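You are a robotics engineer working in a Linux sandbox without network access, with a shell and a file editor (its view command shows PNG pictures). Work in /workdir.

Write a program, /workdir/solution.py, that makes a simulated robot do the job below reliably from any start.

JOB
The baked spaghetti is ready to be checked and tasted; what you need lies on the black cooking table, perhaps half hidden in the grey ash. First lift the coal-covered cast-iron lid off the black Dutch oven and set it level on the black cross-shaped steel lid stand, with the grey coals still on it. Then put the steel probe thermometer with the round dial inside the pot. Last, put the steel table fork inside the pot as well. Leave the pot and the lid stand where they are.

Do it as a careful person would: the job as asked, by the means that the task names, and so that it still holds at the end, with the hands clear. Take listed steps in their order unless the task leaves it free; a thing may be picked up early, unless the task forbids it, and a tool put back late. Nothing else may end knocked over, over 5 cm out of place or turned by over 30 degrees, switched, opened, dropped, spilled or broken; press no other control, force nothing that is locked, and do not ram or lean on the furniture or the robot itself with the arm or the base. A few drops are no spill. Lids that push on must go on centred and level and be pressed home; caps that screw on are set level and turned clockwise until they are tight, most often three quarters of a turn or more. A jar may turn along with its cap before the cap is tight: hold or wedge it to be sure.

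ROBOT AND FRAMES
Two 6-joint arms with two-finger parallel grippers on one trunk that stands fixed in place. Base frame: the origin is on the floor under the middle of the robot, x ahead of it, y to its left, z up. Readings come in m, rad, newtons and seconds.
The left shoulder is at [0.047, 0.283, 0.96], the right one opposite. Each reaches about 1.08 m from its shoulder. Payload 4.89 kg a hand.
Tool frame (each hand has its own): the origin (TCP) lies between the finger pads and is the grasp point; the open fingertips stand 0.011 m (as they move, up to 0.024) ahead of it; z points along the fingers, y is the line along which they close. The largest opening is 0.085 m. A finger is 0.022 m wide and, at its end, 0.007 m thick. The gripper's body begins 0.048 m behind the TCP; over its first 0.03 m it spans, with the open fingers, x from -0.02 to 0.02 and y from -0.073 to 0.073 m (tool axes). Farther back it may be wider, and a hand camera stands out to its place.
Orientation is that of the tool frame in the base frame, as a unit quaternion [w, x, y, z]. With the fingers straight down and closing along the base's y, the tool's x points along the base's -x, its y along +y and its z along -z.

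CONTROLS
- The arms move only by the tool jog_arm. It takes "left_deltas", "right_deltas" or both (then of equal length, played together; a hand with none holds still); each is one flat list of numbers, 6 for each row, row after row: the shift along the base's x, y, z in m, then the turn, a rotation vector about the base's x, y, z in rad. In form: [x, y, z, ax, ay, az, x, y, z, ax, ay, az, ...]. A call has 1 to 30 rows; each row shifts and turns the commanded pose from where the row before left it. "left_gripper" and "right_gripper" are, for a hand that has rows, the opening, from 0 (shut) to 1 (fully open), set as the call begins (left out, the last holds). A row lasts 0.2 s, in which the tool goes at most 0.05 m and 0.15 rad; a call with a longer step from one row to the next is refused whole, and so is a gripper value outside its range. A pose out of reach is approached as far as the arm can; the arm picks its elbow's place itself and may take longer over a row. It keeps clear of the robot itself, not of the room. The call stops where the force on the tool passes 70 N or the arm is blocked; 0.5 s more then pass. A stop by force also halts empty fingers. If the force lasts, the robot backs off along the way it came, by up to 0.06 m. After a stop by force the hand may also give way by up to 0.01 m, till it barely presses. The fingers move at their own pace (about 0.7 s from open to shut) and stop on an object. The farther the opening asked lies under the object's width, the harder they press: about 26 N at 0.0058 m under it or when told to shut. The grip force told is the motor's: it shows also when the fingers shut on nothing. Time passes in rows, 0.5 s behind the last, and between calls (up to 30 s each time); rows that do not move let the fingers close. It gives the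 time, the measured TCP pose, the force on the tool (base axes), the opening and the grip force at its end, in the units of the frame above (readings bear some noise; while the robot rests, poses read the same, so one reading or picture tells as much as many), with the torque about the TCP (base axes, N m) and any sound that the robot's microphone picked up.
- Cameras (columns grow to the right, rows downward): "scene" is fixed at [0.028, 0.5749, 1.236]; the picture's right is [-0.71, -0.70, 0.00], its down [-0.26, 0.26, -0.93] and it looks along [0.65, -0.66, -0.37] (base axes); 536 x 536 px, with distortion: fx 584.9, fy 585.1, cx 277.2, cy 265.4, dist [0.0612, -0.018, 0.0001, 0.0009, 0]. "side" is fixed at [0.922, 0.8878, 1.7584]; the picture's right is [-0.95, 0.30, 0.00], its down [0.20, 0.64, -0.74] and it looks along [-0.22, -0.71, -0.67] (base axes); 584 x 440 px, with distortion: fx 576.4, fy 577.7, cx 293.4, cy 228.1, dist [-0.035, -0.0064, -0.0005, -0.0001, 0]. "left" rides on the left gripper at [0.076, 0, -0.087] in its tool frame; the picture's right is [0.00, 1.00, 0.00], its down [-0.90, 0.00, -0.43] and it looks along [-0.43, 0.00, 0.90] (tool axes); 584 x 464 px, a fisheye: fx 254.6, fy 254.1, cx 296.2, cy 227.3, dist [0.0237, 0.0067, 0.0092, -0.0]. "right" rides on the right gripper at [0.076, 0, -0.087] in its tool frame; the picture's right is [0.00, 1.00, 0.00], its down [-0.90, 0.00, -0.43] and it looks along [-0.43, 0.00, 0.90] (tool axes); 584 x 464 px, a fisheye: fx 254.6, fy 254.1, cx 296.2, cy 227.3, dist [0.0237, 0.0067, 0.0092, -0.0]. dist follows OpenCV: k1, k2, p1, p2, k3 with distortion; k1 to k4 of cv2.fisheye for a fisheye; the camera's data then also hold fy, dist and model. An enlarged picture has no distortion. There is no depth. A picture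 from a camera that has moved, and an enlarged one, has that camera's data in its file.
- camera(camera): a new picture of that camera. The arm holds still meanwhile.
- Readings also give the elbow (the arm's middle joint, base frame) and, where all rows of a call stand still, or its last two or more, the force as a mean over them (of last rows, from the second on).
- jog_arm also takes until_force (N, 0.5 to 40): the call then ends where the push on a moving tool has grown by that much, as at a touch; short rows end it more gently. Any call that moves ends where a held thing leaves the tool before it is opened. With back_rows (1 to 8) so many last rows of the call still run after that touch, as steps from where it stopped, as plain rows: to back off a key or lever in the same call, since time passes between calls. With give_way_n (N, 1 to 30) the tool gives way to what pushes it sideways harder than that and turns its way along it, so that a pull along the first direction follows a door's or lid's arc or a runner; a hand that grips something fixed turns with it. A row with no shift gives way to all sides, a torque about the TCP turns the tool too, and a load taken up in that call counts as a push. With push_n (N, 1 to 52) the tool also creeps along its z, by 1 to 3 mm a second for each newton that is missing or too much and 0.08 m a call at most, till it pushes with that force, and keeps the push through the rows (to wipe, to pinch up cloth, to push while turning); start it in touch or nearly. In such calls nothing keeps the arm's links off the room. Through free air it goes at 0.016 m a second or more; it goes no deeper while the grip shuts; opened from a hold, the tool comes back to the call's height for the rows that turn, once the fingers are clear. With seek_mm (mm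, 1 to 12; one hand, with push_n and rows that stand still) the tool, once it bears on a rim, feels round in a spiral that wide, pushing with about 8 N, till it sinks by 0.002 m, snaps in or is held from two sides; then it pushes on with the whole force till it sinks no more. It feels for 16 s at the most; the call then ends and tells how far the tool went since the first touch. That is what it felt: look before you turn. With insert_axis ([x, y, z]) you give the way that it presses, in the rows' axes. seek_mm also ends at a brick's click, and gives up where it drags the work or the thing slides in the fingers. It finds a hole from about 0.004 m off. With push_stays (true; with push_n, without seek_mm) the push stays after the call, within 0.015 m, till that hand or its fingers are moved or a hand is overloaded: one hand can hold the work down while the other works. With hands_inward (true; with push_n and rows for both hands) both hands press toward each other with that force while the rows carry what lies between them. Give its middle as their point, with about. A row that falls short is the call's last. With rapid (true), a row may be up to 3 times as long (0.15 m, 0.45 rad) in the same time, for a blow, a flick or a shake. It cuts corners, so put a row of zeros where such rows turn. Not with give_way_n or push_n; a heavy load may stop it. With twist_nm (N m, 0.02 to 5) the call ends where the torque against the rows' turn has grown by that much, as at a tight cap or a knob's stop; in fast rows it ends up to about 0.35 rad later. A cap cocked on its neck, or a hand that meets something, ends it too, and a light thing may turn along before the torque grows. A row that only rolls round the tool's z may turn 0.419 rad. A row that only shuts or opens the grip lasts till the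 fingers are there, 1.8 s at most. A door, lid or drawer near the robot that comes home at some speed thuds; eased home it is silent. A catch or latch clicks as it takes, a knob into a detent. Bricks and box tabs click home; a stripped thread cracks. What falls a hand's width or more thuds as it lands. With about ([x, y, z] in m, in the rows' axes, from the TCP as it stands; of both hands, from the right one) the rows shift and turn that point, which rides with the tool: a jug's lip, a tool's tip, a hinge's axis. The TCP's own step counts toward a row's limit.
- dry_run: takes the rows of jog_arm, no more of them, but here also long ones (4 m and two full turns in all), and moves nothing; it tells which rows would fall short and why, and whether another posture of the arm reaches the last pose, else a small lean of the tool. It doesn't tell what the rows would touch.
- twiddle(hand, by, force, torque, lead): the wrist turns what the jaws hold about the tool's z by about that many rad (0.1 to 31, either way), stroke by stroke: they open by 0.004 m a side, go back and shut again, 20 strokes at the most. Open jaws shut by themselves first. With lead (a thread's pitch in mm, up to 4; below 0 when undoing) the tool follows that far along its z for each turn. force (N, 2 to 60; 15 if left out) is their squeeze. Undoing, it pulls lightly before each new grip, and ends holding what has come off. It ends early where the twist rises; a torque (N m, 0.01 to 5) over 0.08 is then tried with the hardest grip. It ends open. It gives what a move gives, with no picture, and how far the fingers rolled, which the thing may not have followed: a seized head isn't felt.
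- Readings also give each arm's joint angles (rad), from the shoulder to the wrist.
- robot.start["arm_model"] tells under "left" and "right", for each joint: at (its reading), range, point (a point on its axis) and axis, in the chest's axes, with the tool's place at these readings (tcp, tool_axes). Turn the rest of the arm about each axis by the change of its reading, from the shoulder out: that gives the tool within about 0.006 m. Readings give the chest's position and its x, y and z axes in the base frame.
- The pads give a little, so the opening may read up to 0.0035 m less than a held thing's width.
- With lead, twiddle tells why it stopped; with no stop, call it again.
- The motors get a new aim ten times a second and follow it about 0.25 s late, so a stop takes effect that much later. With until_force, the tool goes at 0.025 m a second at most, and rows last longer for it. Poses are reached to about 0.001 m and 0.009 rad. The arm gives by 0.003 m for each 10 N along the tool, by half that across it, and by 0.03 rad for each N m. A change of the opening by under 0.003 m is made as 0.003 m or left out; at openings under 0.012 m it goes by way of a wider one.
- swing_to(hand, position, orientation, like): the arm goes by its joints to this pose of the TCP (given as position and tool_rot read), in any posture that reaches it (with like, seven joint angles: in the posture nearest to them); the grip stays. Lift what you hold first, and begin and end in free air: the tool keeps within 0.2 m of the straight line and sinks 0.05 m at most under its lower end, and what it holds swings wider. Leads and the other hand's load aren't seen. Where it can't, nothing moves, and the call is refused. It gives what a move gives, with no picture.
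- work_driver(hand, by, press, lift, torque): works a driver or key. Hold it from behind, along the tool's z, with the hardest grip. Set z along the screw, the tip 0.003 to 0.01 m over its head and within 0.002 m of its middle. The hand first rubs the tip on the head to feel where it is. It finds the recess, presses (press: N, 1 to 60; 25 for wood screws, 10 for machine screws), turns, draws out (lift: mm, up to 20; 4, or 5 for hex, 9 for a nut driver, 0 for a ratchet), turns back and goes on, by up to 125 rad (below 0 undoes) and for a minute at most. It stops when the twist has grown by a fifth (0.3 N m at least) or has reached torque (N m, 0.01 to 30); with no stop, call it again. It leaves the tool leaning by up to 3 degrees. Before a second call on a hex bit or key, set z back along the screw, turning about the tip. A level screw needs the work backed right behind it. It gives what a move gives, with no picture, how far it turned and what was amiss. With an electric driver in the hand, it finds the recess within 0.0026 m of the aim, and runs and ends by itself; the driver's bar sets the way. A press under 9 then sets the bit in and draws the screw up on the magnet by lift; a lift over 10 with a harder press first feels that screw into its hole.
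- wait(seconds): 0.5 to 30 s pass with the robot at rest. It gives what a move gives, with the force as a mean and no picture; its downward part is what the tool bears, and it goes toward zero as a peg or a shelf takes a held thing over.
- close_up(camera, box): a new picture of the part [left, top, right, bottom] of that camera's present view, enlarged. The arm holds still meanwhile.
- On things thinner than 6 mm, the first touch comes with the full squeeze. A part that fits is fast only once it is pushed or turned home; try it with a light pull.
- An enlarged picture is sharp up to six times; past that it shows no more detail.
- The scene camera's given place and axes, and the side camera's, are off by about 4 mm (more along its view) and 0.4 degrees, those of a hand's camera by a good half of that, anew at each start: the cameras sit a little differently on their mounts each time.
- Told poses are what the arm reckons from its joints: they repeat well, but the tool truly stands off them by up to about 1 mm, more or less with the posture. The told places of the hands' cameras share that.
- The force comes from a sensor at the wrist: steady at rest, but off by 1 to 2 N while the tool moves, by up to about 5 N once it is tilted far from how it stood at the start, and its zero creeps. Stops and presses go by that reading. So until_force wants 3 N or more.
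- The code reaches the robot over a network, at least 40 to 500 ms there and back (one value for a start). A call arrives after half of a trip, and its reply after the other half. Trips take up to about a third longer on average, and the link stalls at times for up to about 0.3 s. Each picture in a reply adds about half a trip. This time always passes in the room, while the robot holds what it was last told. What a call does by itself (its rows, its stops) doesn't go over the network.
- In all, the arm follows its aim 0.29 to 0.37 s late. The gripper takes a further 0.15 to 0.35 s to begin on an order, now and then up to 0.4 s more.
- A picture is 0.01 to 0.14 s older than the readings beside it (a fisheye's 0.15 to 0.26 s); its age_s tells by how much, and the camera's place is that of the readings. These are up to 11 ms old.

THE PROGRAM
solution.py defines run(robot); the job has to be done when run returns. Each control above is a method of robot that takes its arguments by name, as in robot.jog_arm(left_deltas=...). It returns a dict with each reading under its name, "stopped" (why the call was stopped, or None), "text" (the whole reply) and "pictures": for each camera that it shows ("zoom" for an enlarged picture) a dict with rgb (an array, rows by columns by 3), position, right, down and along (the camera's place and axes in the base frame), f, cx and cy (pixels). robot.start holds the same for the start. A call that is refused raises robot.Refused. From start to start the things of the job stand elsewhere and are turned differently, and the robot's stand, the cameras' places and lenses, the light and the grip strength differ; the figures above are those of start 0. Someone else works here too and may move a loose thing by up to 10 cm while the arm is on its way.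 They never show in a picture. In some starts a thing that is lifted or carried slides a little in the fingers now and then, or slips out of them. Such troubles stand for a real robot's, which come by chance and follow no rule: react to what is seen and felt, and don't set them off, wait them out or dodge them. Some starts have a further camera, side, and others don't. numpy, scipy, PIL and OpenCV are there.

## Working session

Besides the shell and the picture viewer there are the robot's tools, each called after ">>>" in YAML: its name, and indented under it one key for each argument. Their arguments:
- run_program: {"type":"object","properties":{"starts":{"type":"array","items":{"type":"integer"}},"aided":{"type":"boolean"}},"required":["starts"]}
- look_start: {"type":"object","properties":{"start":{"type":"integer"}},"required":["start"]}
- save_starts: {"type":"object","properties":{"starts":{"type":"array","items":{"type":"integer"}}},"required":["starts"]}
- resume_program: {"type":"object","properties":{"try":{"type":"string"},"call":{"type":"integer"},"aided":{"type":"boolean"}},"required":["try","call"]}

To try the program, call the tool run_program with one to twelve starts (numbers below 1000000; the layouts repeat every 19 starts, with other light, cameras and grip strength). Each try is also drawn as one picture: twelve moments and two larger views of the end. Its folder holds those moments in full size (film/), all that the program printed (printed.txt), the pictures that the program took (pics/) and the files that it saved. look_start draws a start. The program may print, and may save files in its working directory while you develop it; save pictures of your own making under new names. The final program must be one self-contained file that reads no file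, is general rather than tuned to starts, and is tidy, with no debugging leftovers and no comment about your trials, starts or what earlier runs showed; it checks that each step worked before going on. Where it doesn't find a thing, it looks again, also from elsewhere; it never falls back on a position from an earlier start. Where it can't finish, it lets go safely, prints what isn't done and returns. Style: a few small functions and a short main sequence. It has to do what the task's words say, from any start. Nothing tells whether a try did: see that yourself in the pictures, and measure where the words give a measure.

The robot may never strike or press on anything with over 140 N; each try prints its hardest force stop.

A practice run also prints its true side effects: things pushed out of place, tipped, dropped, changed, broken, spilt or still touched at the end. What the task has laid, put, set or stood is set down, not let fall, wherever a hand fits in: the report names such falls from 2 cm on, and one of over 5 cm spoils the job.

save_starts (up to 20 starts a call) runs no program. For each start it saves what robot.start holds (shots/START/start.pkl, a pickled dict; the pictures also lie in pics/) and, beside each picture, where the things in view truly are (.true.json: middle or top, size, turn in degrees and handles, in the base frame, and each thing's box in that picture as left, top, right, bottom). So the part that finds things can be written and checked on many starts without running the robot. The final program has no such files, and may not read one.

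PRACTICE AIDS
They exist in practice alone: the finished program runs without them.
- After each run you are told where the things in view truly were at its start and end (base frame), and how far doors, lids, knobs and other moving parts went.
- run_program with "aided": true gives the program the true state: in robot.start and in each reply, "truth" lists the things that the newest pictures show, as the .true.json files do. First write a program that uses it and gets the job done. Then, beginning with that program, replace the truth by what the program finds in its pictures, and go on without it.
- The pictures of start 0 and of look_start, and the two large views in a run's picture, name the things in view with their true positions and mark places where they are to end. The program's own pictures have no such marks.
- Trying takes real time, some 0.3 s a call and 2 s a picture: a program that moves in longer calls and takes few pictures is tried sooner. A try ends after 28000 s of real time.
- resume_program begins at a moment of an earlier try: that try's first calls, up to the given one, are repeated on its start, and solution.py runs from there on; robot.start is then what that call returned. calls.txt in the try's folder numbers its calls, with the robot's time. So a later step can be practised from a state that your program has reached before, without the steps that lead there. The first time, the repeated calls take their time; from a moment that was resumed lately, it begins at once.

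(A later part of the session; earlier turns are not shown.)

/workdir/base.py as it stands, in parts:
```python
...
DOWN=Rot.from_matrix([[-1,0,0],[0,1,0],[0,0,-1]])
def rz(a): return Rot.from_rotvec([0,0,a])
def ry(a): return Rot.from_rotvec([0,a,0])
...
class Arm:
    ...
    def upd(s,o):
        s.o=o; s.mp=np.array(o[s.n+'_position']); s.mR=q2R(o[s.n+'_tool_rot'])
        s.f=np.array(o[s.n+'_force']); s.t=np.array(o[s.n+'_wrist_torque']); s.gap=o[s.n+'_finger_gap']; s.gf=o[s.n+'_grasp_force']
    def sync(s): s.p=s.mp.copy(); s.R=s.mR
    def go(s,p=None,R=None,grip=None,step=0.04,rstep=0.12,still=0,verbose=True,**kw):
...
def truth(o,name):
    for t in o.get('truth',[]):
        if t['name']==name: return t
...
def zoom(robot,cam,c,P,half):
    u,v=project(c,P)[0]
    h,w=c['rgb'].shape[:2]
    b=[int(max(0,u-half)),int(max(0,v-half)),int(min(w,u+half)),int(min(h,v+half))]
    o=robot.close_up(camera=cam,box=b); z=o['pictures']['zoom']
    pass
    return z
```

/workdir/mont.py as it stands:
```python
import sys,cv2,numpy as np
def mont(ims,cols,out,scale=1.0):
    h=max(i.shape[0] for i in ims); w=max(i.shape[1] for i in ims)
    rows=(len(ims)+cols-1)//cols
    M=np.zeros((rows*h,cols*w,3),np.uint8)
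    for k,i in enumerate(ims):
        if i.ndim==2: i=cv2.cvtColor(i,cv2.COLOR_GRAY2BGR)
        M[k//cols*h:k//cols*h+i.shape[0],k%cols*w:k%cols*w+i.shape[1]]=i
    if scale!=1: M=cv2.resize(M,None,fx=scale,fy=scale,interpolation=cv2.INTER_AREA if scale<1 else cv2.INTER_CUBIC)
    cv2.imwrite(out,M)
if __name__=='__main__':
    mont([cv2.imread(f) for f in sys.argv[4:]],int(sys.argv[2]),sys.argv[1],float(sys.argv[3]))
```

View /workdir/v/a.png

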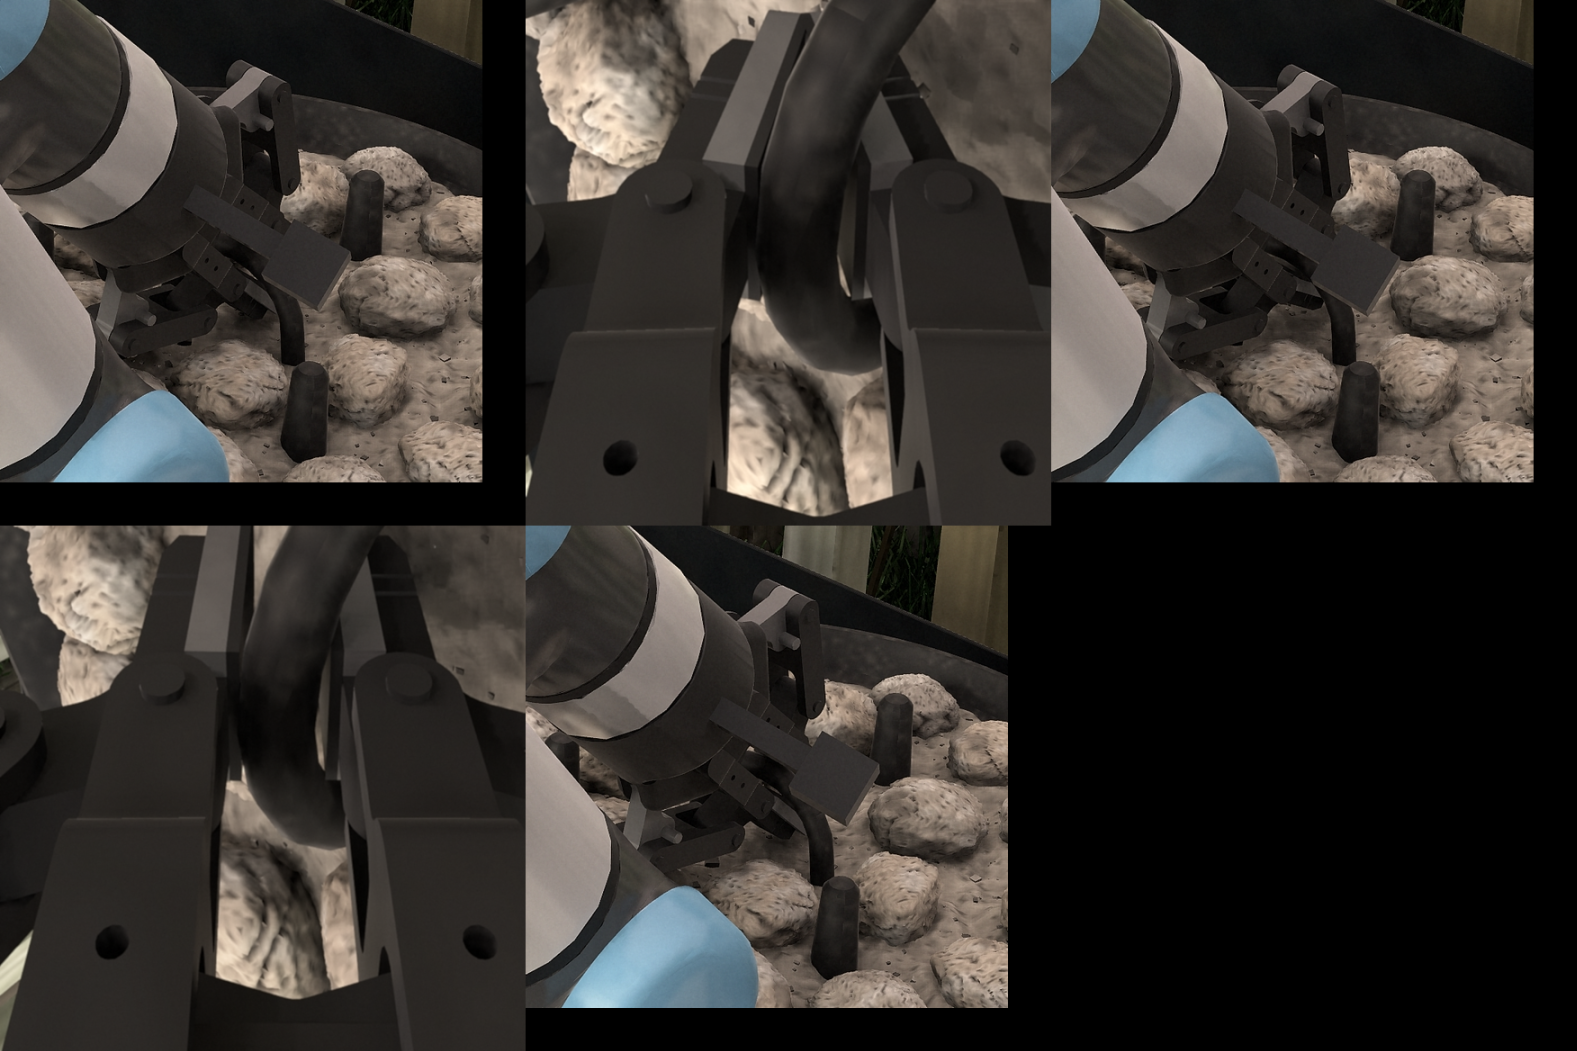

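```bash
cd /workdir; cat >> base.py <<'E'
def path(s,poses,grip=None,still=0,verbose=True,**kw):
    rows=[];p,R=s.p,s.R
    for p2,R2 in poses:
        rows.append(list(p2-p)+list((R2*R.inv()).as_rotvec())); p,R=p2,R2
    rows+=[[0]*6]*still
    while rows:
        a={s.n+'_deltas':[float(x) for r in rows[:30] for x in r]}; rows=rows[30:]
        if grip is not None: a[s.n+'_gripper']=grip
        o=s.r.jog_arm(**a,**kw); s.upd(o)
        if o['stopped']: break
    s.p=p; s.R=R
    if o['stopped']: s.sync()
    if verbose: print(s.mp,'e',((s.mp-p)*1000).round(1),'phi %.1f'%np.degrees(np.arccos(-s.mR.apply([0,0,1])[2])),'f',s.f,'tq',s.t,'gap',s.gap,'gf',s.gf,(o['stopped'] or '')[25:60])
    return o
def turn(s,pivot,w,n,shift=np.zeros(3),**kw):
    return path(s,[(pivot+Rot.from_rotvec(w*k/n).apply(s.p-pivot)+np.array(shift)*k/n,Rot.from_rotvec(w*k/n)*s.R) for k in range(1,n+1)],**kw)
E
cat > e7.py <<'E'
def tl(robot):
    o=robot.camera(camera='scene'); t=truth(o,'dutch oven lid'); print('LID',t['centre'],t['yaw'],t['tilt'],t['handles']); return np.array(t['handles'][0])
def run(robot):
    s=robot.start
    R=Arm(robot,'right')
    lid=truth(s,'dutch oven lid')
    h=np.array(lid['handles'][0]); yaw=np.radians(lid['yaw'])
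    H=(yaw+np.pi)%np.pi-np.pi/2
    th=np.radians(55)
    Rg=rz(H)*ry(-th)*rz(np.pi/2)*DOWN
    z=Rg.apply([0,0,1]); y=Rg.apply([0,1,0]); y=y*np.sign(y[2]); fw=rz(H).apply([1,0,0]); ax=rz(H).apply([0,-1,0])
    g=h+0.033*y+0.007*z
    R.go(g-0.06*z+[0,0,0.03],Rg,grip=1,verbose=False)
    R.go(g-0.03*z,step=0.02,still=3)
    R.go(g,step=0.004,until_force=6)
    zoom(robot,'scene',s['pictures']['scene'],h,60)
    for k in range(8):
        f0=R.f.copy()
        turn(R,h,ax*0.035,2,still=2)
        if R.f[2]-f0[2]>2.5: break
    c=robot.camera(camera='right')['pictures']['right']
    zoom(robot,'scene',s['pictures']['scene'],h,60)
    edge=h-0.155*fw+[0,0,-0.045]
    for k in range(6):
        turn(R,edge,ax*0.05,3,still=2)
    def rel():
        hh=tl(robot); print('bar in tool',R.mR.inv().apply(hh-R.mp))
    rel()
    zoom(robot,'scene',s['pictures']['scene'],h,110)
    for k in range(2): R.go(R.p+[0,0,0.015],step=0.005,still=3)
    rel()
    zoom(robot,'scene',s['pictures']['scene'],h,110)
    c=robot.camera(camera='right')['pictures']['right']
    for k in range(6):
        turn(R,R.p-0.035*y,-ax*0.05,3,still=2); rel()
E
cat base.py e7.py > solution.py
```

```text
(no output)
```

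>>> run_program:
  starts: [19]
  aided: true

```text
start 19: the program ran to its end; ended at 57 s after 36 calls; force stops 0; side effects: dutch oven lid is still touched; picture: runs/009_start19/film.png
truly, at the start (base frame, m): dutch oven lid middle [0.78, -0.179, 0.863], turned 91.0 degrees; lid stand top top [0.77, 0.16, 0.737], turned -135.0 degrees; probe thermometer middle [0.57, -0.071, 0.714], turned -90.0 degrees; dutch oven middle [0.782, -0.18, 0.777], turned 91.0 degrees; fork middle [0.61, 0.205, 0.71], turned 0.0 degrees; ashed coal middle [0.65, -0.204, 0.857], turned -106.0 degrees; ashed coal middle [0.657, -0.152, 0.857], turned 153.0 degrees; ashed coal middle [0.696, -0.214, 0.861], turned -76.0 degrees; ashed coal middle [0.689, -0.27, 0.857], turned 163.0 degrees; ashed coal middle [0.688, -0.094, 0.86], turned -92.0 degrees; wire bail middle [0.687, -0.18, 0.835], turned to -0.0 degrees (shut 0.0, open 90.0); ashed coal middle [0.726, -0.136, 0.861], turned -54.0 degrees; ashed coal middle [0.746, -0.225, 0.858], turned 38.0 degrees; ashed coal middle [0.738, -0.301, 0.86], turned -164.0 degrees; ashed coal middle [0.739, -0.058, 0.862], turned -12.0 degrees; ashed coal middle [0.782, -0.108, 0.861], turned -165.0 degrees
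truly, at the end (base frame, m): dutch oven lid middle [0.764, -0.179, 0.924], turned 91.0 degrees; lid stand top top [0.77, 0.16, 0.737], turned -135.0 degrees; probe thermometer middle [0.57, -0.071, 0.714], turned -90.0 degrees; dutch oven middle [0.782, -0.18, 0.777], turned 91.0 degrees; fork middle [0.61, 0.205, 0.71], turned 0.0 degrees; ashed coal middle [0.794, -0.142, 0.921], turned 174.0 degrees; ashed coal middle [0.819, -0.208, 0.921], turned -23.0 degrees; ashed coal middle [0.84, -0.166, 0.922], turned 132.0 degrees; ashed coal middle [0.838, -0.109, 0.926], turned 175.0 degrees; ashed coal middle [0.764, -0.086, 0.924], turned 53.0 degrees; ashed coal middle [0.708, -0.229, 0.915], turned 35.0 degrees; ashed coal middle [0.732, -0.262, 0.916], turned -70.0 degrees; ashed coal middle [0.889, -0.203, 0.921], turned -120.0 degrees; ashed coal middle [0.693, -0.111, 0.924], turned -155.0 degrees; ashed coal middle [0.864, -0.255, 0.915], turned 71.0 degrees; ashed coal middle [0.67, -0.148, 0.922], turned -7.0 degrees
truly, parts that move: wire bail turns from 0 (shut) to 90 (open) degrees: -0 at the start, -0 to -0 on the way, -0 at the end
776  0.9152] e [0.2 1.  1.2] phi 64.0 f [2.8 3.7 1.5] tq [-0.26  0.16 -0.46] gap 0.0852 gf 0.5 
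[ 0.7991 -0.1775  0.916 ] e [ 2.6  1.2 -6.6] phi 64.4 f [ 12.2   7.4 -10.3] tq [-0.8   2.16 -0.88] gap 0.0855 gf 0.0 
[ 0.7961 -0.1776  0.9224] e [ 3.9  1.2 -8.7] phi 66.6 f [ 15.5   7.7 -15.4] tq [-0.73  1.85 -0.48] gap 0.0855 gf 0.7 
[ 0.7918 -0.1774  0.9308] e [ 4.2  1.5 -8.5] phi 69.3 f [ 15.4   7.5 -15.7] tq [-0.64  1.73 -0.54] gap 0.0855 gf 0.2 
[ 0.7869 -0.1781  0.9393] e [ 4.4  0.9 -8. ] phi 72.2 f [ 15.7   7.8 -14.9] tq [-0.65  1.67 -0.65] gap 0.0855 gf 1.3 
[ 0.7814 -0.1782  0.9482] e [ 4.4  0.9 -6.9] phi 75.3 f [ 16.1   6.  -14.5] tq [-0.69  1.53 -0.58] gap 0.0855 gf 0.8 
[ 0.7762 -0.1788  0.9552] e [ 5.   0.4 -7.3] phi 77.9 f [ 15.9   4.4 -13.4] tq [-0.56  1.76 -0.65] gap 0.0855 gf 0.6 
LID [0.769, -0.181, 0.899] 92.0 13 [[0.764, -0.181, 0.922]]
bar in tool [ 0.0016  0.035  -0.005 ]
[ 0.7732 -0.178   0.9692] e [ 2.   1.2 -8.3] f [  1.7   4.9 -38.6] tq [-0.08 -0.41 -0.67] gap 0.0855 gf 0.3 
[ 0.773  -0.1777  0.9837] e [ 1.8  1.5 -8.8] f [  1.2   4.7 -39.6] tq [-0.07 -0.55 -0.67] gap 0.0855 gf 0.4 
LID [0.77, -0.179, 0.927] 92.0 17 [[0.763, -0.18, 0.95]]
bar in tool [ 0.0022  0.0348 -0.0051]
[ 0.7745 -0.1781  0.9834] e [ 1.9  1.  -8.1] phi 79.0 f [  1.9   4.4 -38. ] tq [-0.11 -0.43 -0.61] gap 0.0855 gf 0.7 
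LID [0.769, -0.179, 0.927] 92.0 15 [[0.763, -0.18, 0.95]]
bar in tool [ 0.0018  0.035  -0.005 ]
[ 0.7762 -0.1776  0.9825] e [ 2.2  1.5 -8. ] phi 76.4 f [  1.8   4.4 -38. ] tq [-0.15 -0.53 -0.59] gap 0.0855 gf 0.5 
LID [0.768, -0.178, 0.926] 92.0 12 [[0.763, -0.18, 0.949]]
bar in tool [ 0.0024  0.0357 -0.005 ]
[ 0.7783 -0.1778  0.9808] e [ 2.9  1.3 -8.6] phi 73.6 f [  1.5   4.3 -37.5] tq [-0.14 -0.6  -0.57] gap 0.0855 gf 0.2 
LID [0.767, -0.179, 0.925] 91.0 9 [[0.763, -0.18, 0.949]]
bar in tool [ 0.002   0.0348 -0.0057]
[ 0.7791 -0.1783  0.9797] e [ 2.3  0.8 -8.7] phi 71.2 f [  1.4   4.  -38.3] tq [-0.16 -0.79 -0.51] gap 0.0855 gf 0.3 
LID [0.766, -0.179, 0.924] 91.0 7 [[0.763, -0.18, 0.948]]
bar in tool [ 0.0015  0.0352 -0.005 ]
[ 0.7808 -0.1775  0.9786] e [ 2.6  1.5 -8.7] phi 68.6 f [  1.8   4.3 -37.8] tq [-0.22 -0.82 -0.56] gap 0.0855 gf 0.8 
LID [0.765, -0.179, 0.924] 91.0 5 [[0.763, -0.18, 0.948]]
bar in tool [ 0.0024  0.035  -0.0054]
[ 0.783  -0.1778  0.9778] e [ 3.4  1.2 -8.5] phi 65.9 f [  0.8   4.  -37.7] tq [-0.23 -0.95 -0.49] gap 0.0855 gf 0.4 
LID [0.764, -0.179, 0.924] 91.0 3 [[0.764, -0.18, 0.948]]
bar in tool [ 0.002   0.035  -0.0052]
```

```bash
cd /workdir; head -9 runs/009_start19/printed.txt; python3 mont.py v/a.png 3 0.9 $(ls runs/009_start19/pics/*_{zoom,right}.png | grep -v 000_)
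```

```text
[ 0.7798 -0.1791  0.9279] e [-0.3 -0.1  0.7] f [ 0.7  2.8 -1.2] tq [-0.24 -0.1  -0.28] gap 0.0852 gf 0.0 
[ 0.8043 -0.1781  0.9105] e [-0.4  0.5  0.5] f [ 0.4  3.  -1.1] tq [-0.26 -0.12 -0.32] gap 0.0852 gf 0.0 
[ 0.8036 -0.178   0.911 ] e [-0.2  0.6  0.1] phi 56.9 f [ 0.6  3.3 -0.5] tq [-0.25 -0.04 -0.35] gap 0.0852 gf 0.1 
[ 0.8024 -0.1779  0.9121] e [-0.6  0.7  0.4] phi 58.9 f [ 0.6  3.  -1.5] tq [-0.23 -0.17 -0.34] gap 0.0852 gf 0.1 
[ 0.802  -0.1777  0.9127] e [-0.1  0.9  0.2] phi 60.9 f [ 1.3  3.6 -1.8] tq [-0.24 -0.17 -0.41] gap 0.0852 gf 0.1 
[ 0.8008 -0.1776  0.9133] e [-0.4  1.   0.1] phi 62.8 f [ 1.   3.3 -1.3] tq [-0.24 -0.15 -0.4 ] gap 0.0852 gf 0.1 
[ 0.8005 -0.1776  0.9152] e [0.2 1.  1.2] phi 64.0 f [2.8 3.7 1.5] tq [-0.26  0.16 -0.46] gap 0.0852 gf 0.5 
[ 0.7991 -0.1775  0.916 ] e [ 2.6  1.2 -6.6] phi 64.4 f [ 12.2   7.4 -10.3] tq [-0.8   2.16 -0.88] gap 0.0855 gf 0.0 
[ 0.7961 -0.1776  0.9224] e [ 3.9  1.2 -8.7] phi 66.6 f [ 15.5   7.7 -15.4] tq [-0.73  1.85 -0.48] gap 0.0855 gf 0.7 
```

View /workdir/v/a.png

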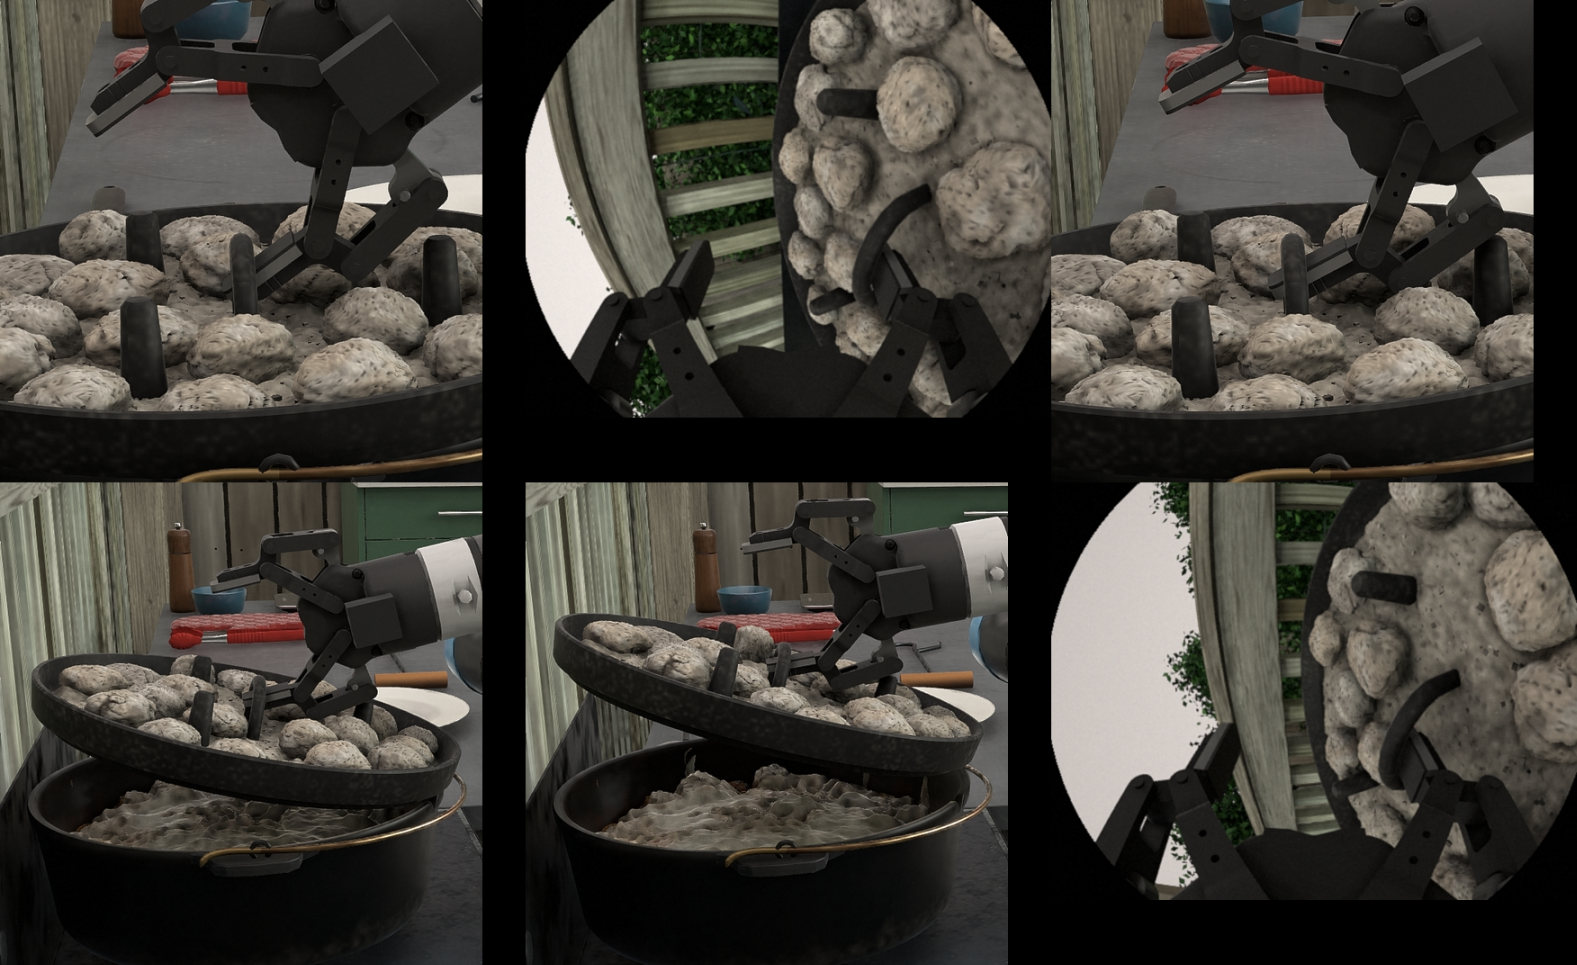

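```bash
cd /workdir; cat > e8.py <<'E'
def tl(robot):
    o=robot.camera(camera='scene'); t=truth(o,'dutch oven lid'); print('LID',t['centre'],t['yaw'],t['tilt'],end=' '); return np.array(t['handles'][0])
def run(robot):
    s=robot.start
    R=Arm(robot,'right')
    lid=truth(s,'dutch oven lid')
    h=np.array(lid['handles'][0]); yaw=np.radians(lid['yaw'])
    H=(yaw+np.pi)%np.pi-np.pi/2
    leg=yaw>0
    th=np.radians(58)
    Rg=rz(H)*ry(-th)*rz(np.pi/2)*DOWN
    z=Rg.apply([0,0,1]); y=Rg.apply([0,1,0]); y=y*np.sign(y[2]); fw=rz(H).apply([1,0,0]); ax=rz(H).apply([0,-1,0])
    S=0.035 if leg else 0.018
    g=h+0.034*y+(S-0.011)*z
    R.go(g-0.07*z+[0,0,0.03],Rg,grip=1,verbose=False)
    R.go(g-(S+0.01)*z,step=0.02,still=3)
    R.go(g,step=0.004,until_force=6,still=2)
    f0=R.f.copy()
    for k in range(8):
        turn(R,h,ax*0.05,2,still=2)
        if np.linalg.norm(R.f-f0)>6: break
    c=robot.camera(camera='right')['pictures']['right']
    zoom(robot,'scene',s['pictures']['scene'],h,60)
    def rel():
        hh=tl(robot); print('bar',(R.mR.inv().apply(hh-R.mp)*1000).round(1))
    R.go(R.p+[0,0,0.018],step=0.003,still=3); rel()
    zoom(robot,'scene',s['pictures']['scene'],h,60)
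    for k in range(7):
        turn(R,R.p-0.035*y-(S-0.011)*z,-ax*0.05,3,still=2); rel()
E
cat base.py e8.py > solution.py
```

```text
(no output)
```

>>> run_program:
  starts: [19,26]
  aided: true

```text
start 19: the program ran to its end; ended at 50 s after 30 calls; force stops 0; side effects: dutch oven lid is still touched; picture: runs/010_start19/film.png
truly, at the start (base frame, m): dutch oven lid middle [0.78, -0.179, 0.863], turned 91.0 degrees; lid stand top top [0.77, 0.16, 0.737], turned -135.0 degrees; probe thermometer middle [0.57, -0.071, 0.714], turned -90.0 degrees; dutch oven middle [0.782, -0.18, 0.777], turned 91.0 degrees; fork middle [0.61, 0.205, 0.71], turned 0.0 degrees; ashed coal middle [0.65, -0.204, 0.857], turned -106.0 degrees; ashed coal middle [0.657, -0.152, 0.857], turned 153.0 degrees; ashed coal middle [0.696, -0.214, 0.861], turned -76.0 degrees; ashed coal middle [0.689, -0.27, 0.857], turned 163.0 degrees; ashed coal middle [0.688, -0.094, 0.86], turned -92.0 degrees; wire bail middle [0.687, -0.18, 0.835], turned to -0.0 degrees (shut 0.0, open 90.0); ashed coal middle [0.726, -0.136, 0.861], turned -54.0 degrees; ashed coal middle [0.746, -0.225, 0.858], turned 38.0 degrees; ashed coal middle [0.738, -0.301, 0.86], turned -164.0 degrees; ashed coal middle [0.739, -0.058, 0.862], turned -12.0 degrees; ashed coal middle [0.782, -0.108, 0.861], turned -165.0 degrees
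truly, at the end (base frame, m): dutch oven lid middle [0.778, -0.179, 0.867], turned 91.0 degrees; lid stand top top [0.77, 0.16, 0.737], turned -135.0 degrees; probe thermometer middle [0.57, -0.071, 0.714], turned -90.0 degrees; dutch oven middle [0.782, -0.18, 0.777], turned 91.0 degrees; fork middle [0.61, 0.205, 0.71], turned 0.0 degrees; ashed coal middle [0.838, -0.208, 0.862], turned -24.0 degrees; ashed coal middle [0.82, -0.141, 0.861], turned 178.0 degrees; ashed coal middle [0.87, -0.162, 0.861], turned 132.0 degrees; ashed coal middle [0.781, -0.108, 0.865], turned -166.0 degrees; ashed coal middle [0.787, -0.256, 0.862], turned -74.0 degrees; ashed coal middle [0.744, -0.225, 0.862], turned 37.0 degrees; ashed coal middle [0.904, -0.203, 0.859], turned -119.0 degrees; ashed coal middle [0.882, -0.108, 0.863], turned 166.0 degrees; ashed coal middle [0.725, -0.135, 0.867], turned -54.0 degrees; ashed coal middle [0.878, -0.255, 0.856], turned 71.0 degrees; ashed coal middle [0.846, -0.065, 0.862], turned 66.0 degrees
truly, parts that move: wire bail turns from 0 (shut) to 90 (open) degrees: -0 at the start, -0 to -0 on the way, -0 at the end
.6] f [ 0.6  3.5 -1.3] tq [-0.26 -0.15 -0.4 ] gap 0.0852 gf 0.0 
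[ 0.8178 -0.178   0.9025] e [-0.6  0.3 -0.6] f [ 0.9  3.5 -1.7] tq [-0.28 -0.17 -0.39] gap 0.0852 gf 0.1 
[ 0.8175 -0.178   0.9039] e [-0.   0.3 -1.1] phi 60.9 f [ 1.1  3.5 -2.1] tq [-0.27 -0.23 -0.43] gap 0.0852 gf 0.0 
[ 0.8162 -0.1777  0.9061] e [-0.4  0.7 -0.8] phi 63.9 f [ 0.9  4.3 -2. ] tq [-0.29 -0.23 -0.54] gap 0.0852 gf 0.0 
[ 0.8149 -0.1777  0.9076] e [-0.6  0.7 -1.1] phi 66.6 f [ 1.4  4.3 -2.2] tq [-0.23 -0.24 -0.54] gap 0.0852 gf 0.1 
[ 0.8138 -0.1784  0.91  ] e [-0.6 -0.  -0.4] phi 69.4 f [ 1.2  4.2 -1.8] tq [-0.21 -0.2  -0.53] gap 0.0852 gf 0.0 
[ 0.8124 -0.1782  0.9111] e [-0.8  0.2 -1. ] phi 72.3 f [ 1.7  4.  -2.7] tq [-0.17 -0.32 -0.53] gap 0.0852 gf 0.2 
[ 0.8114 -0.1779  0.9129] e [-0.5  0.5 -0.8] phi 75.2 f [ 1.7  4.6 -2.6] tq [-0.18 -0.33 -0.63] gap 0.0852 gf 0.2 
[ 0.81   -0.1779  0.9144] e [-0.5  0.6 -0.9] phi 78.2 f [ 2.1  4.3 -2.9] tq [-0.13 -0.38 -0.6 ] gap 0.0852 gf 0.0 
[ 0.8086 -0.1785  0.916 ] e [-0.5 -0.  -0.8] phi 81.0 f [ 1.6  4.9 -2.3] tq [-0.11 -0.33 -0.67] gap 0.0852 gf 0.1 
[ 0.8105 -0.1782  0.9256] e [ 1.4  0.3 -9.2] f [  2.    5.1 -38.5] tq [-0.08 -1.38 -0.72] gap 0.0855 gf 1.0 
LID [0.783, -0.179, 0.87] 91.0 1 bar [  0.3  35.  -23. ]
[ 0.811  -0.1784  0.9236] e [ 1.1  0.1 -9.2] phi 79.4 f [  1.3   4.6 -38. ] tq [-0.11 -1.4  -0.64] gap 0.0855 gf 0.7 
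LID [0.781, -0.179, 0.87] 91.0 2 bar [  1.   34.4 -23.1]
[ 0.8119 -0.1782  0.9211] e [ 1.2  0.3 -9.8] phi 76.9 f [  1.4   5.  -37.8] tq [-0.16 -1.43 -0.65] gap 0.0855 gf 0.5 
LID [0.781, -0.179, 0.868] 91.0 2 bar [  0.4  35.4 -23.5]
[ 0.8135 -0.178   0.9189] e [  2.    0.5 -10. ] phi 74.1 f [  0.6   4.2 -38.3] tq [-0.12 -1.55 -0.53] gap 0.0855 gf 0.1 
LID [0.78, -0.18, 0.868] 91.0 2 bar [  1.5  34.8 -23.9]
[ 0.8143 -0.1783  0.9169] e [  2.    0.1 -10. ] phi 71.5 f [  1.3   4.2 -37.6] tq [-0.2  -1.52 -0.57] gap 0.0855 gf 1.1 
LID [0.78, -0.179, 0.868] 91.0 2 bar [  0.2  35.5 -24.3]
[ 0.8156 -0.1785  0.9145] e [  2.5  -0.1 -10.5] phi 68.4 f [  1.3   4.1 -37.5] tq [-0.21 -1.57 -0.52] gap 0.0855 gf 0.7 
LID [0.779, -0.179, 0.867] 91.0 1 bar [  1.   34.9 -24.5]
[ 0.8168 -0.1783  0.9128] e [  2.9   0.1 -10.2] phi 65.9 f [  1.7   2.7 -37.7] tq [-0.28 -1.63 -0.45] gap 0.0855 gf 0.4 
LID [0.779, -0.179, 0.867] 91.0 1 bar [  0.1  34.9 -24.7]
[ 0.8175 -0.1781  0.9106] e [  2.8   0.3 -10.4] phi 63.2 f [  1.7   3.3 -35.8] tq [-0.17 -1.61 -0.39] gap 0.0855 gf 0.6 
LID [0.778, -0.179, 0.867] 91.0 1 bar [  0.2  34.9 -25.5]

start 26: the program ran to its end; ended at 33 s after 25 calls; force stops 0; side effects: dutch oven lid is still touched; picture: runs/010_start26/film.png
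truly, at the start (base frame, m): dutch oven lid middle [0.756, -0.357, 0.863], turned -92.0 degrees; lid stand top top [0.82, 0.16, 0.737], turned -135.0 degrees; probe thermometer middle [0.62, -0.071, 0.714], turned -90.0 degrees; dutch oven middle [0.755, -0.356, 0.777], turned -92.0 degrees; fork middle [0.66, 0.205, 0.71], turned 0.0 degrees; ashed coal middle [0.632, -0.327, 0.858], turned 58.0 degrees; ashed coal middle [0.664, -0.37, 0.859], turned -51.0 degrees; ashed coal middle [0.699, -0.325, 0.86], turned 154.0 degrees; ashed coal middle [0.65, -0.423, 0.86], turned -17.0 degrees; ashed coal middle [0.66, -0.276, 0.856], turned -112.0 degrees; ashed coal middle [0.713, -0.393, 0.858], turned -4.0 degrees; ashed coal middle [0.695, -0.237, 0.862], turned 0.0 degrees; ashed coal middle [0.684, -0.467, 0.858], turned -117.0 degrees; ashed coal middle [0.752, -0.28, 0.86], turned 103.0 degrees; ashed coal middle [0.751, -0.428, 0.861], turned 12.0 degrees; ashed coal middle [0.793, -0.313, 0.858], turned -145.0 degrees
truly, at the end (base frame, m): dutch oven lid middle [0.759, -0.357, 0.866], turned -92.0 degrees; lid stand top top [0.82, 0.16, 0.737], turned -135.0 degrees; probe thermometer middle [0.62, -0.071, 0.714], turned -90.0 degrees; dutch oven middle [0.755, -0.356, 0.777], turned -92.0 degrees; fork middle [0.66, 0.205, 0.71], turned 0.0 degrees; ashed coal middle [0.796, -0.313, 0.86], turned -146.0 degrees; ashed coal middle [0.81, -0.404, 0.864], turned 122.0 degrees; ashed coal middle [0.845, -0.327, 0.862], turned 102.0 degrees; ashed coal middle [0.753, -0.428, 0.865], turned 11.0 degrees; ashed coal middle [0.714, -0.392, 0.862], turned -5.0 degrees; ashed coal middle [0.755, -0.279, 0.863], turned 102.0 degrees; wire bail middle [0.85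, -0.361, 0.835], turned to -0.0 degrees (shut 0.0, open 90.0); ashed coal middle [0.696, -0.321, 0.864], turned 172.0 degrees; ashed coal middle [0.88, -0.392, 0.858], turned -30.0 degrees; ashed coal middle [0.89, -0.34, 0.858], turned 71.0 degrees; ashed coal middle [0.846, -0.448, 0.862], turned 85.0 degrees
truly, parts that move: wire bail turns from 0 (shut) to 90 (open) degrees: -0 at the start, -0 to -0 on the way, -0 at the end
[ 0.7566 -0.3566  0.9276] e [0.4 0.4 0.6] f [ 1.8 -0.3 -3.7] tq [-0.02 -0.3   0.  ] gap 0.0853 gf 0.0 
[ 0.78   -0.3575  0.9134] e [0.1 0.3 1.3] f [ 1.9 -0.2 -1.6] tq [-0.02 -0.16 -0.03] gap 0.0853 gf 0.0 
[ 0.7791 -0.358   0.9153] e [ 0.4 -0.2  2. ] phi 59.9 f [ 1.4 -0.9  4. ] tq [0.31 0.83 0.09] gap 0.0848 gf 0.0 
[ 0.7764 -0.3578  0.917 ] e [-0.9 -0.1  2.6] phi 61.9 f [ 0.9 -2.4  3.6] tq [0.2  0.69 0.18] gap 0.0848 gf 0.1 
[ 0.775  -0.3577  0.9175] e [-0.9 -0.   2.1] phi 63.6 f [ 2.  -1.   5.1] tq [0.34 1.25 0.42] gap 0.0844 gf 0.1 
[ 0.7757 -0.3577  0.9196] e [ -0.2  -0.  -13.8] f [ -3.3  -1.1 -37.8] tq [ 0.04 -0.71  0.06] gap 0.0857 gf 0.5 
LID [0.758, -0.357, 0.864] -92.0 0 bar [-0.1 36.1 -3.2]
[ 0.7771 -0.3579  0.9183] e [ -0.1  -0.2 -13.9] phi 63.7 f [ -1.9  -1.2 -37.3] tq [ 0.06 -0.94  0.  ] gap 0.0857 gf 0.7 
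LID [0.758, -0.357, 0.863] -92.0 0 bar [-0.2 36.5 -3.3]
[ 0.779  -0.3576  0.9171] e [  0.5   0.2 -13.8] phi 61.0 f [ -1.7  -0.2 -37.5] tq [ 0.13 -1.02  0.04] gap 0.0857 gf 0.7 
LID [0.758, -0.356, 0.863] -92.0 0 bar [-0.7 36.5 -3.8]
[ 0.7811 -0.3574  0.9191] e [  1.4   0.4 -10.6] phi 58.6 f [ -1.4  -0.9 -38. ] tq [-0.08 -1.02 -0.08] gap 0.0857 gf 0.5 
LID [0.758, -0.356, 0.866] -92.0 1 bar [-0.6 36.4 -3.7]
[ 0.7829 -0.3577  0.9198] e [ 1.9  0.2 -8.6] phi 56.3 f [  0.3  -0.2 -38.8] tq [-0.06 -1.16 -0.03] gap 0.0857 gf 0.7 
LID [0.759, -0.357, 0.868] -92.0 2 bar [-0.8 36.4 -4.5]
[ 0.7843 -0.3576  0.9185] e [ 2.   0.3 -8.6] phi 53.3 f [ -1.2  -0.8 -37.8] tq [-0.06 -1.03 -0.01] gap 0.0857 gf 0.2 
LID [0.759, -0.357, 0.867] -92.0 2 bar [-0.7 37.2 -3.9]
[ 0.7844 -0.3578  0.9176] e [ 0.9  0.2 -8.3] phi 50.3 f [ -2.7  -1.  -37.3] tq [-0.04 -0.96  0.01] gap 0.0857 gf 1.2 
LID [0.759, -0.357, 0.867] -92.0 1 bar [-0.  36.7 -2.6]
[ 0.7853 -0.3575  0.9157] e [ 0.5  0.5 -8.9] phi 47.6 f [ -4.2  -1.4 -36.2] tq [-0.08 -0.86  0.  ] gap 0.0857 gf 0.7 
LID [0.759, -0.357, 0.866] -92.0 1 bar [ 0.4 36.7 -2.1]
```

```bash
cd /workdir; ls; cat base.py; cat e8.py; ls runs | tail -5
```

```text
base.py
e1.py
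e2.py
e3.py
e4.py
e5.py
e6.py
e7.py
e8.py
mont.py
pics
runs
shots
solution.py
start0
summ.py
v
import numpy as np, cv2, pickle
from scipy.spatial.transform import Rotation as Rot
np.set_printoptions(precision=4,suppress=True,linewidth=200)
def q2R(q): return Rot.from_quat([q[1],q[2],q[3],q[0]])
def R2q(R):
    q=R.as_quat(); return [float(q[3]),float(q[0]),float(q[1]),float(q[2])]
DOWN=Rot.from_matrix([[-1,0,0],[0,1,0],[0,0,-1]])
def rz(a): return Rot.from_rotvec([0,0,a])
def ry(a): return Rot.from_rotvec([0,a,0])
def rx(a): return Rot.from_rotvec([a,0,0])
class Arm:
    def __init__(s,robot,name):
        s.r=robot; s.n=name; s.upd(robot.start); s.sync()
    def upd(s,o):
        s.o=o; s.mp=np.array(o[s.n+'_position']); s.mR=q2R(o[s.n+'_tool_rot'])
        s.f=np.array(o[s.n+'_force']); s.t=np.array(o[s.n+'_wrist_torque']); s.gap=o[s.n+'_finger_gap']; s.gf=o[s.n+'_grasp_force']
    def sync(s): s.p=s.mp.copy(); s.R=s.mR
    def go(s,p=None,R=None,grip=None,step=0.04,rstep=0.12,still=0,verbose=True,**kw):
        p=s.p if p is None else np.array(p,float); R=s.R if R is None else R
        d=p-s.p; w=(R*s.R.inv()).as_rotvec()
        n=max(1,int(np.ceil(max(np.linalg.norm(d)/step,np.linalg.norm(w)/rstep))))
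        rows=[list(d/n)+list(w/n)]*n+[[0]*6]*still
        while rows:
            a={s.n+'_deltas':[float(x) for r in rows[:30] for x in r]}; rows=rows[30:]
            if grip is not None: a[s.n+'_gripper']=grip
            o=s.r.jog_arm(**a,**kw); s.upd(o)
            if o['stopped']: break
        s.p=p; s.R=R
        if o['stopped']: s.sync()
        if verbose: print(s.mp,'e',((s.mp-p)*1000).round(1),'f',s.f,'tq',s.t,'gap',s.gap,'gf',s.gf,(o['stopped'] or '')[25:60])
        return o
def truth(o,name):
    for t in o.get('truth',[]):
        if t['name']==name: return t
def project(c,P):
    P=np.atleast_2d(P)-c['position']
    x,y,z=P@c['right'],P@c['down'],P@c['along']
    d=c.get('dist'); m=c.get('model')
    if m=='fisheye':
        r=np.hypot(x,y)+1e-12; th=np.arctan2(r,z); t2=th*th
        k=th*(1+t2*(d[0]+t2*(d[1]+t2*(d[2]+t2*d[3]))))/r; u,v=x*k,y*k
    else:
        u,v=x/z,y/z
        if m=='radial':
            r2=u*u+v*v; k=1+r2*(d[0]+r2*(d[1]+r2*d[4]))
            u,v=u*k+2*d[2]*u*v+d[3]*(r2+2*u*u),v*k+d[2]*(r2+2*v*v)+2*d[3]*u*v
    return np.stack([c['f']*u+c['cx'],c.get('fy',c['f'])*v+c['cy']],-1)
def zoom(robot,cam,c,P,half):
    u,v=project(c,P)[0]
    h,w=c['rgb'].shape[:2]
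    b=[int(max(0,u-half)),int(max(0,v-half)),int(min(w,u+half)),int(min(h,v+half))]
    o=robot.close_up(camera=cam,box=b); z=o['pictures']['zoom']
    pass
    return z
def path(s,poses,grip=None,still=0,verbose=True,**kw):
    rows=[];p,R=s.p,s.R
    for p2,R2 in poses:
        rows.append(list(p2-p)+list((R2*R.inv()).as_rotvec())); p,R=p2,R2
    rows+=[[0]*6]*still
    while rows:
        a={s.n+'_deltas':[float(x) for r in rows[:30] for x in r]}; rows=rows[30:]
        if grip is not None: a[s.n+'_gripper']=grip
        o=s.r.jog_arm(**a,**kw); s.upd(o)
        if o['stopped']: break
    s.p=p; s.R=R
    if o['stopped']: s.sync()
    if verbose: print(s.mp,'e',((s.mp-p)*1000).round(1),'phi %.1f'%np.degrees(np.arccos(-s.mR.apply([0,0,1])[2])),'f',s.f,'tq',s.t,'gap',s.gap,'gf',s.gf,(o['stopped'] or '')[25:60])
    return o
def turn(s,pivot,w,n,shift=np.zeros(3),**kw):
    return path(s,[(pivot+Rot.from_rotvec(w*k/n).apply(s.p-pivot)+np.array(shift)*k/n,Rot.from_rotvec(w*k/n)*s.R) for k in range(1,n+1)],**kw)
def tl(robot):
    o=robot.camera(camera='scene'); t=truth(o,'dutch oven lid'); print('LID',t['centre'],t['yaw'],t['tilt'],end=' '); return np.array(t['handles'][0])
def run(robot):
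    s=robot.start
    R=Arm(robot,'right')
    lid=truth(s,'dutch oven lid')
    h=np.array(lid['handles'][0]); yaw=np.radians(lid['yaw'])
    H=(yaw+np.pi)%np.pi-np.pi/2
    leg=yaw>0
    th=np.radians(58)
    Rg=rz(H)*ry(-th)*rz(np.pi/2)*DOWN
    z=Rg.apply([0,0,1]); y=Rg.apply([0,1,0]); y=y*np.sign(y[2]); fw=rz(H).apply([1,0,0]); ax=rz(H).apply([0,-1,0])
    S=0.035 if leg else 0.018
    g=h+0.034*y+(S-0.011)*z
    R.go(g-0.07*z+[0,0,0.03],Rg,grip=1,verbose=False)
    R.go(g-(S+0.01)*z,step=0.02,still=3)
    R.go(g,step=0.004,until_force=6,still=2)
    f0=R.f.copy()
    for k in range(8):
        turn(R,h,ax*0.05,2,still=2)
        if np.linalg.norm(R.f-f0)>6: break
    c=robot.camera(camera='right')['pictures']['right']
    zoom(robot,'scene',s['pictures']['scene'],h,60)
    def rel():
        hh=tl(robot); print('bar',(R.mR.inv().apply(hh-R.mp)*1000).round(1))
    R.go(R.p+[0,0,0.018],step=0.003,still=3); rel()
    zoom(robot,'scene',s['pictures']['scene'],h,60)
    for k in range(7):
        turn(R,R.p-0.035*y-(S-0.011)*z,-ax*0.05,3,still=2); rel()
007_start0
008_start26
009_start19
010_start19
010_start26
```

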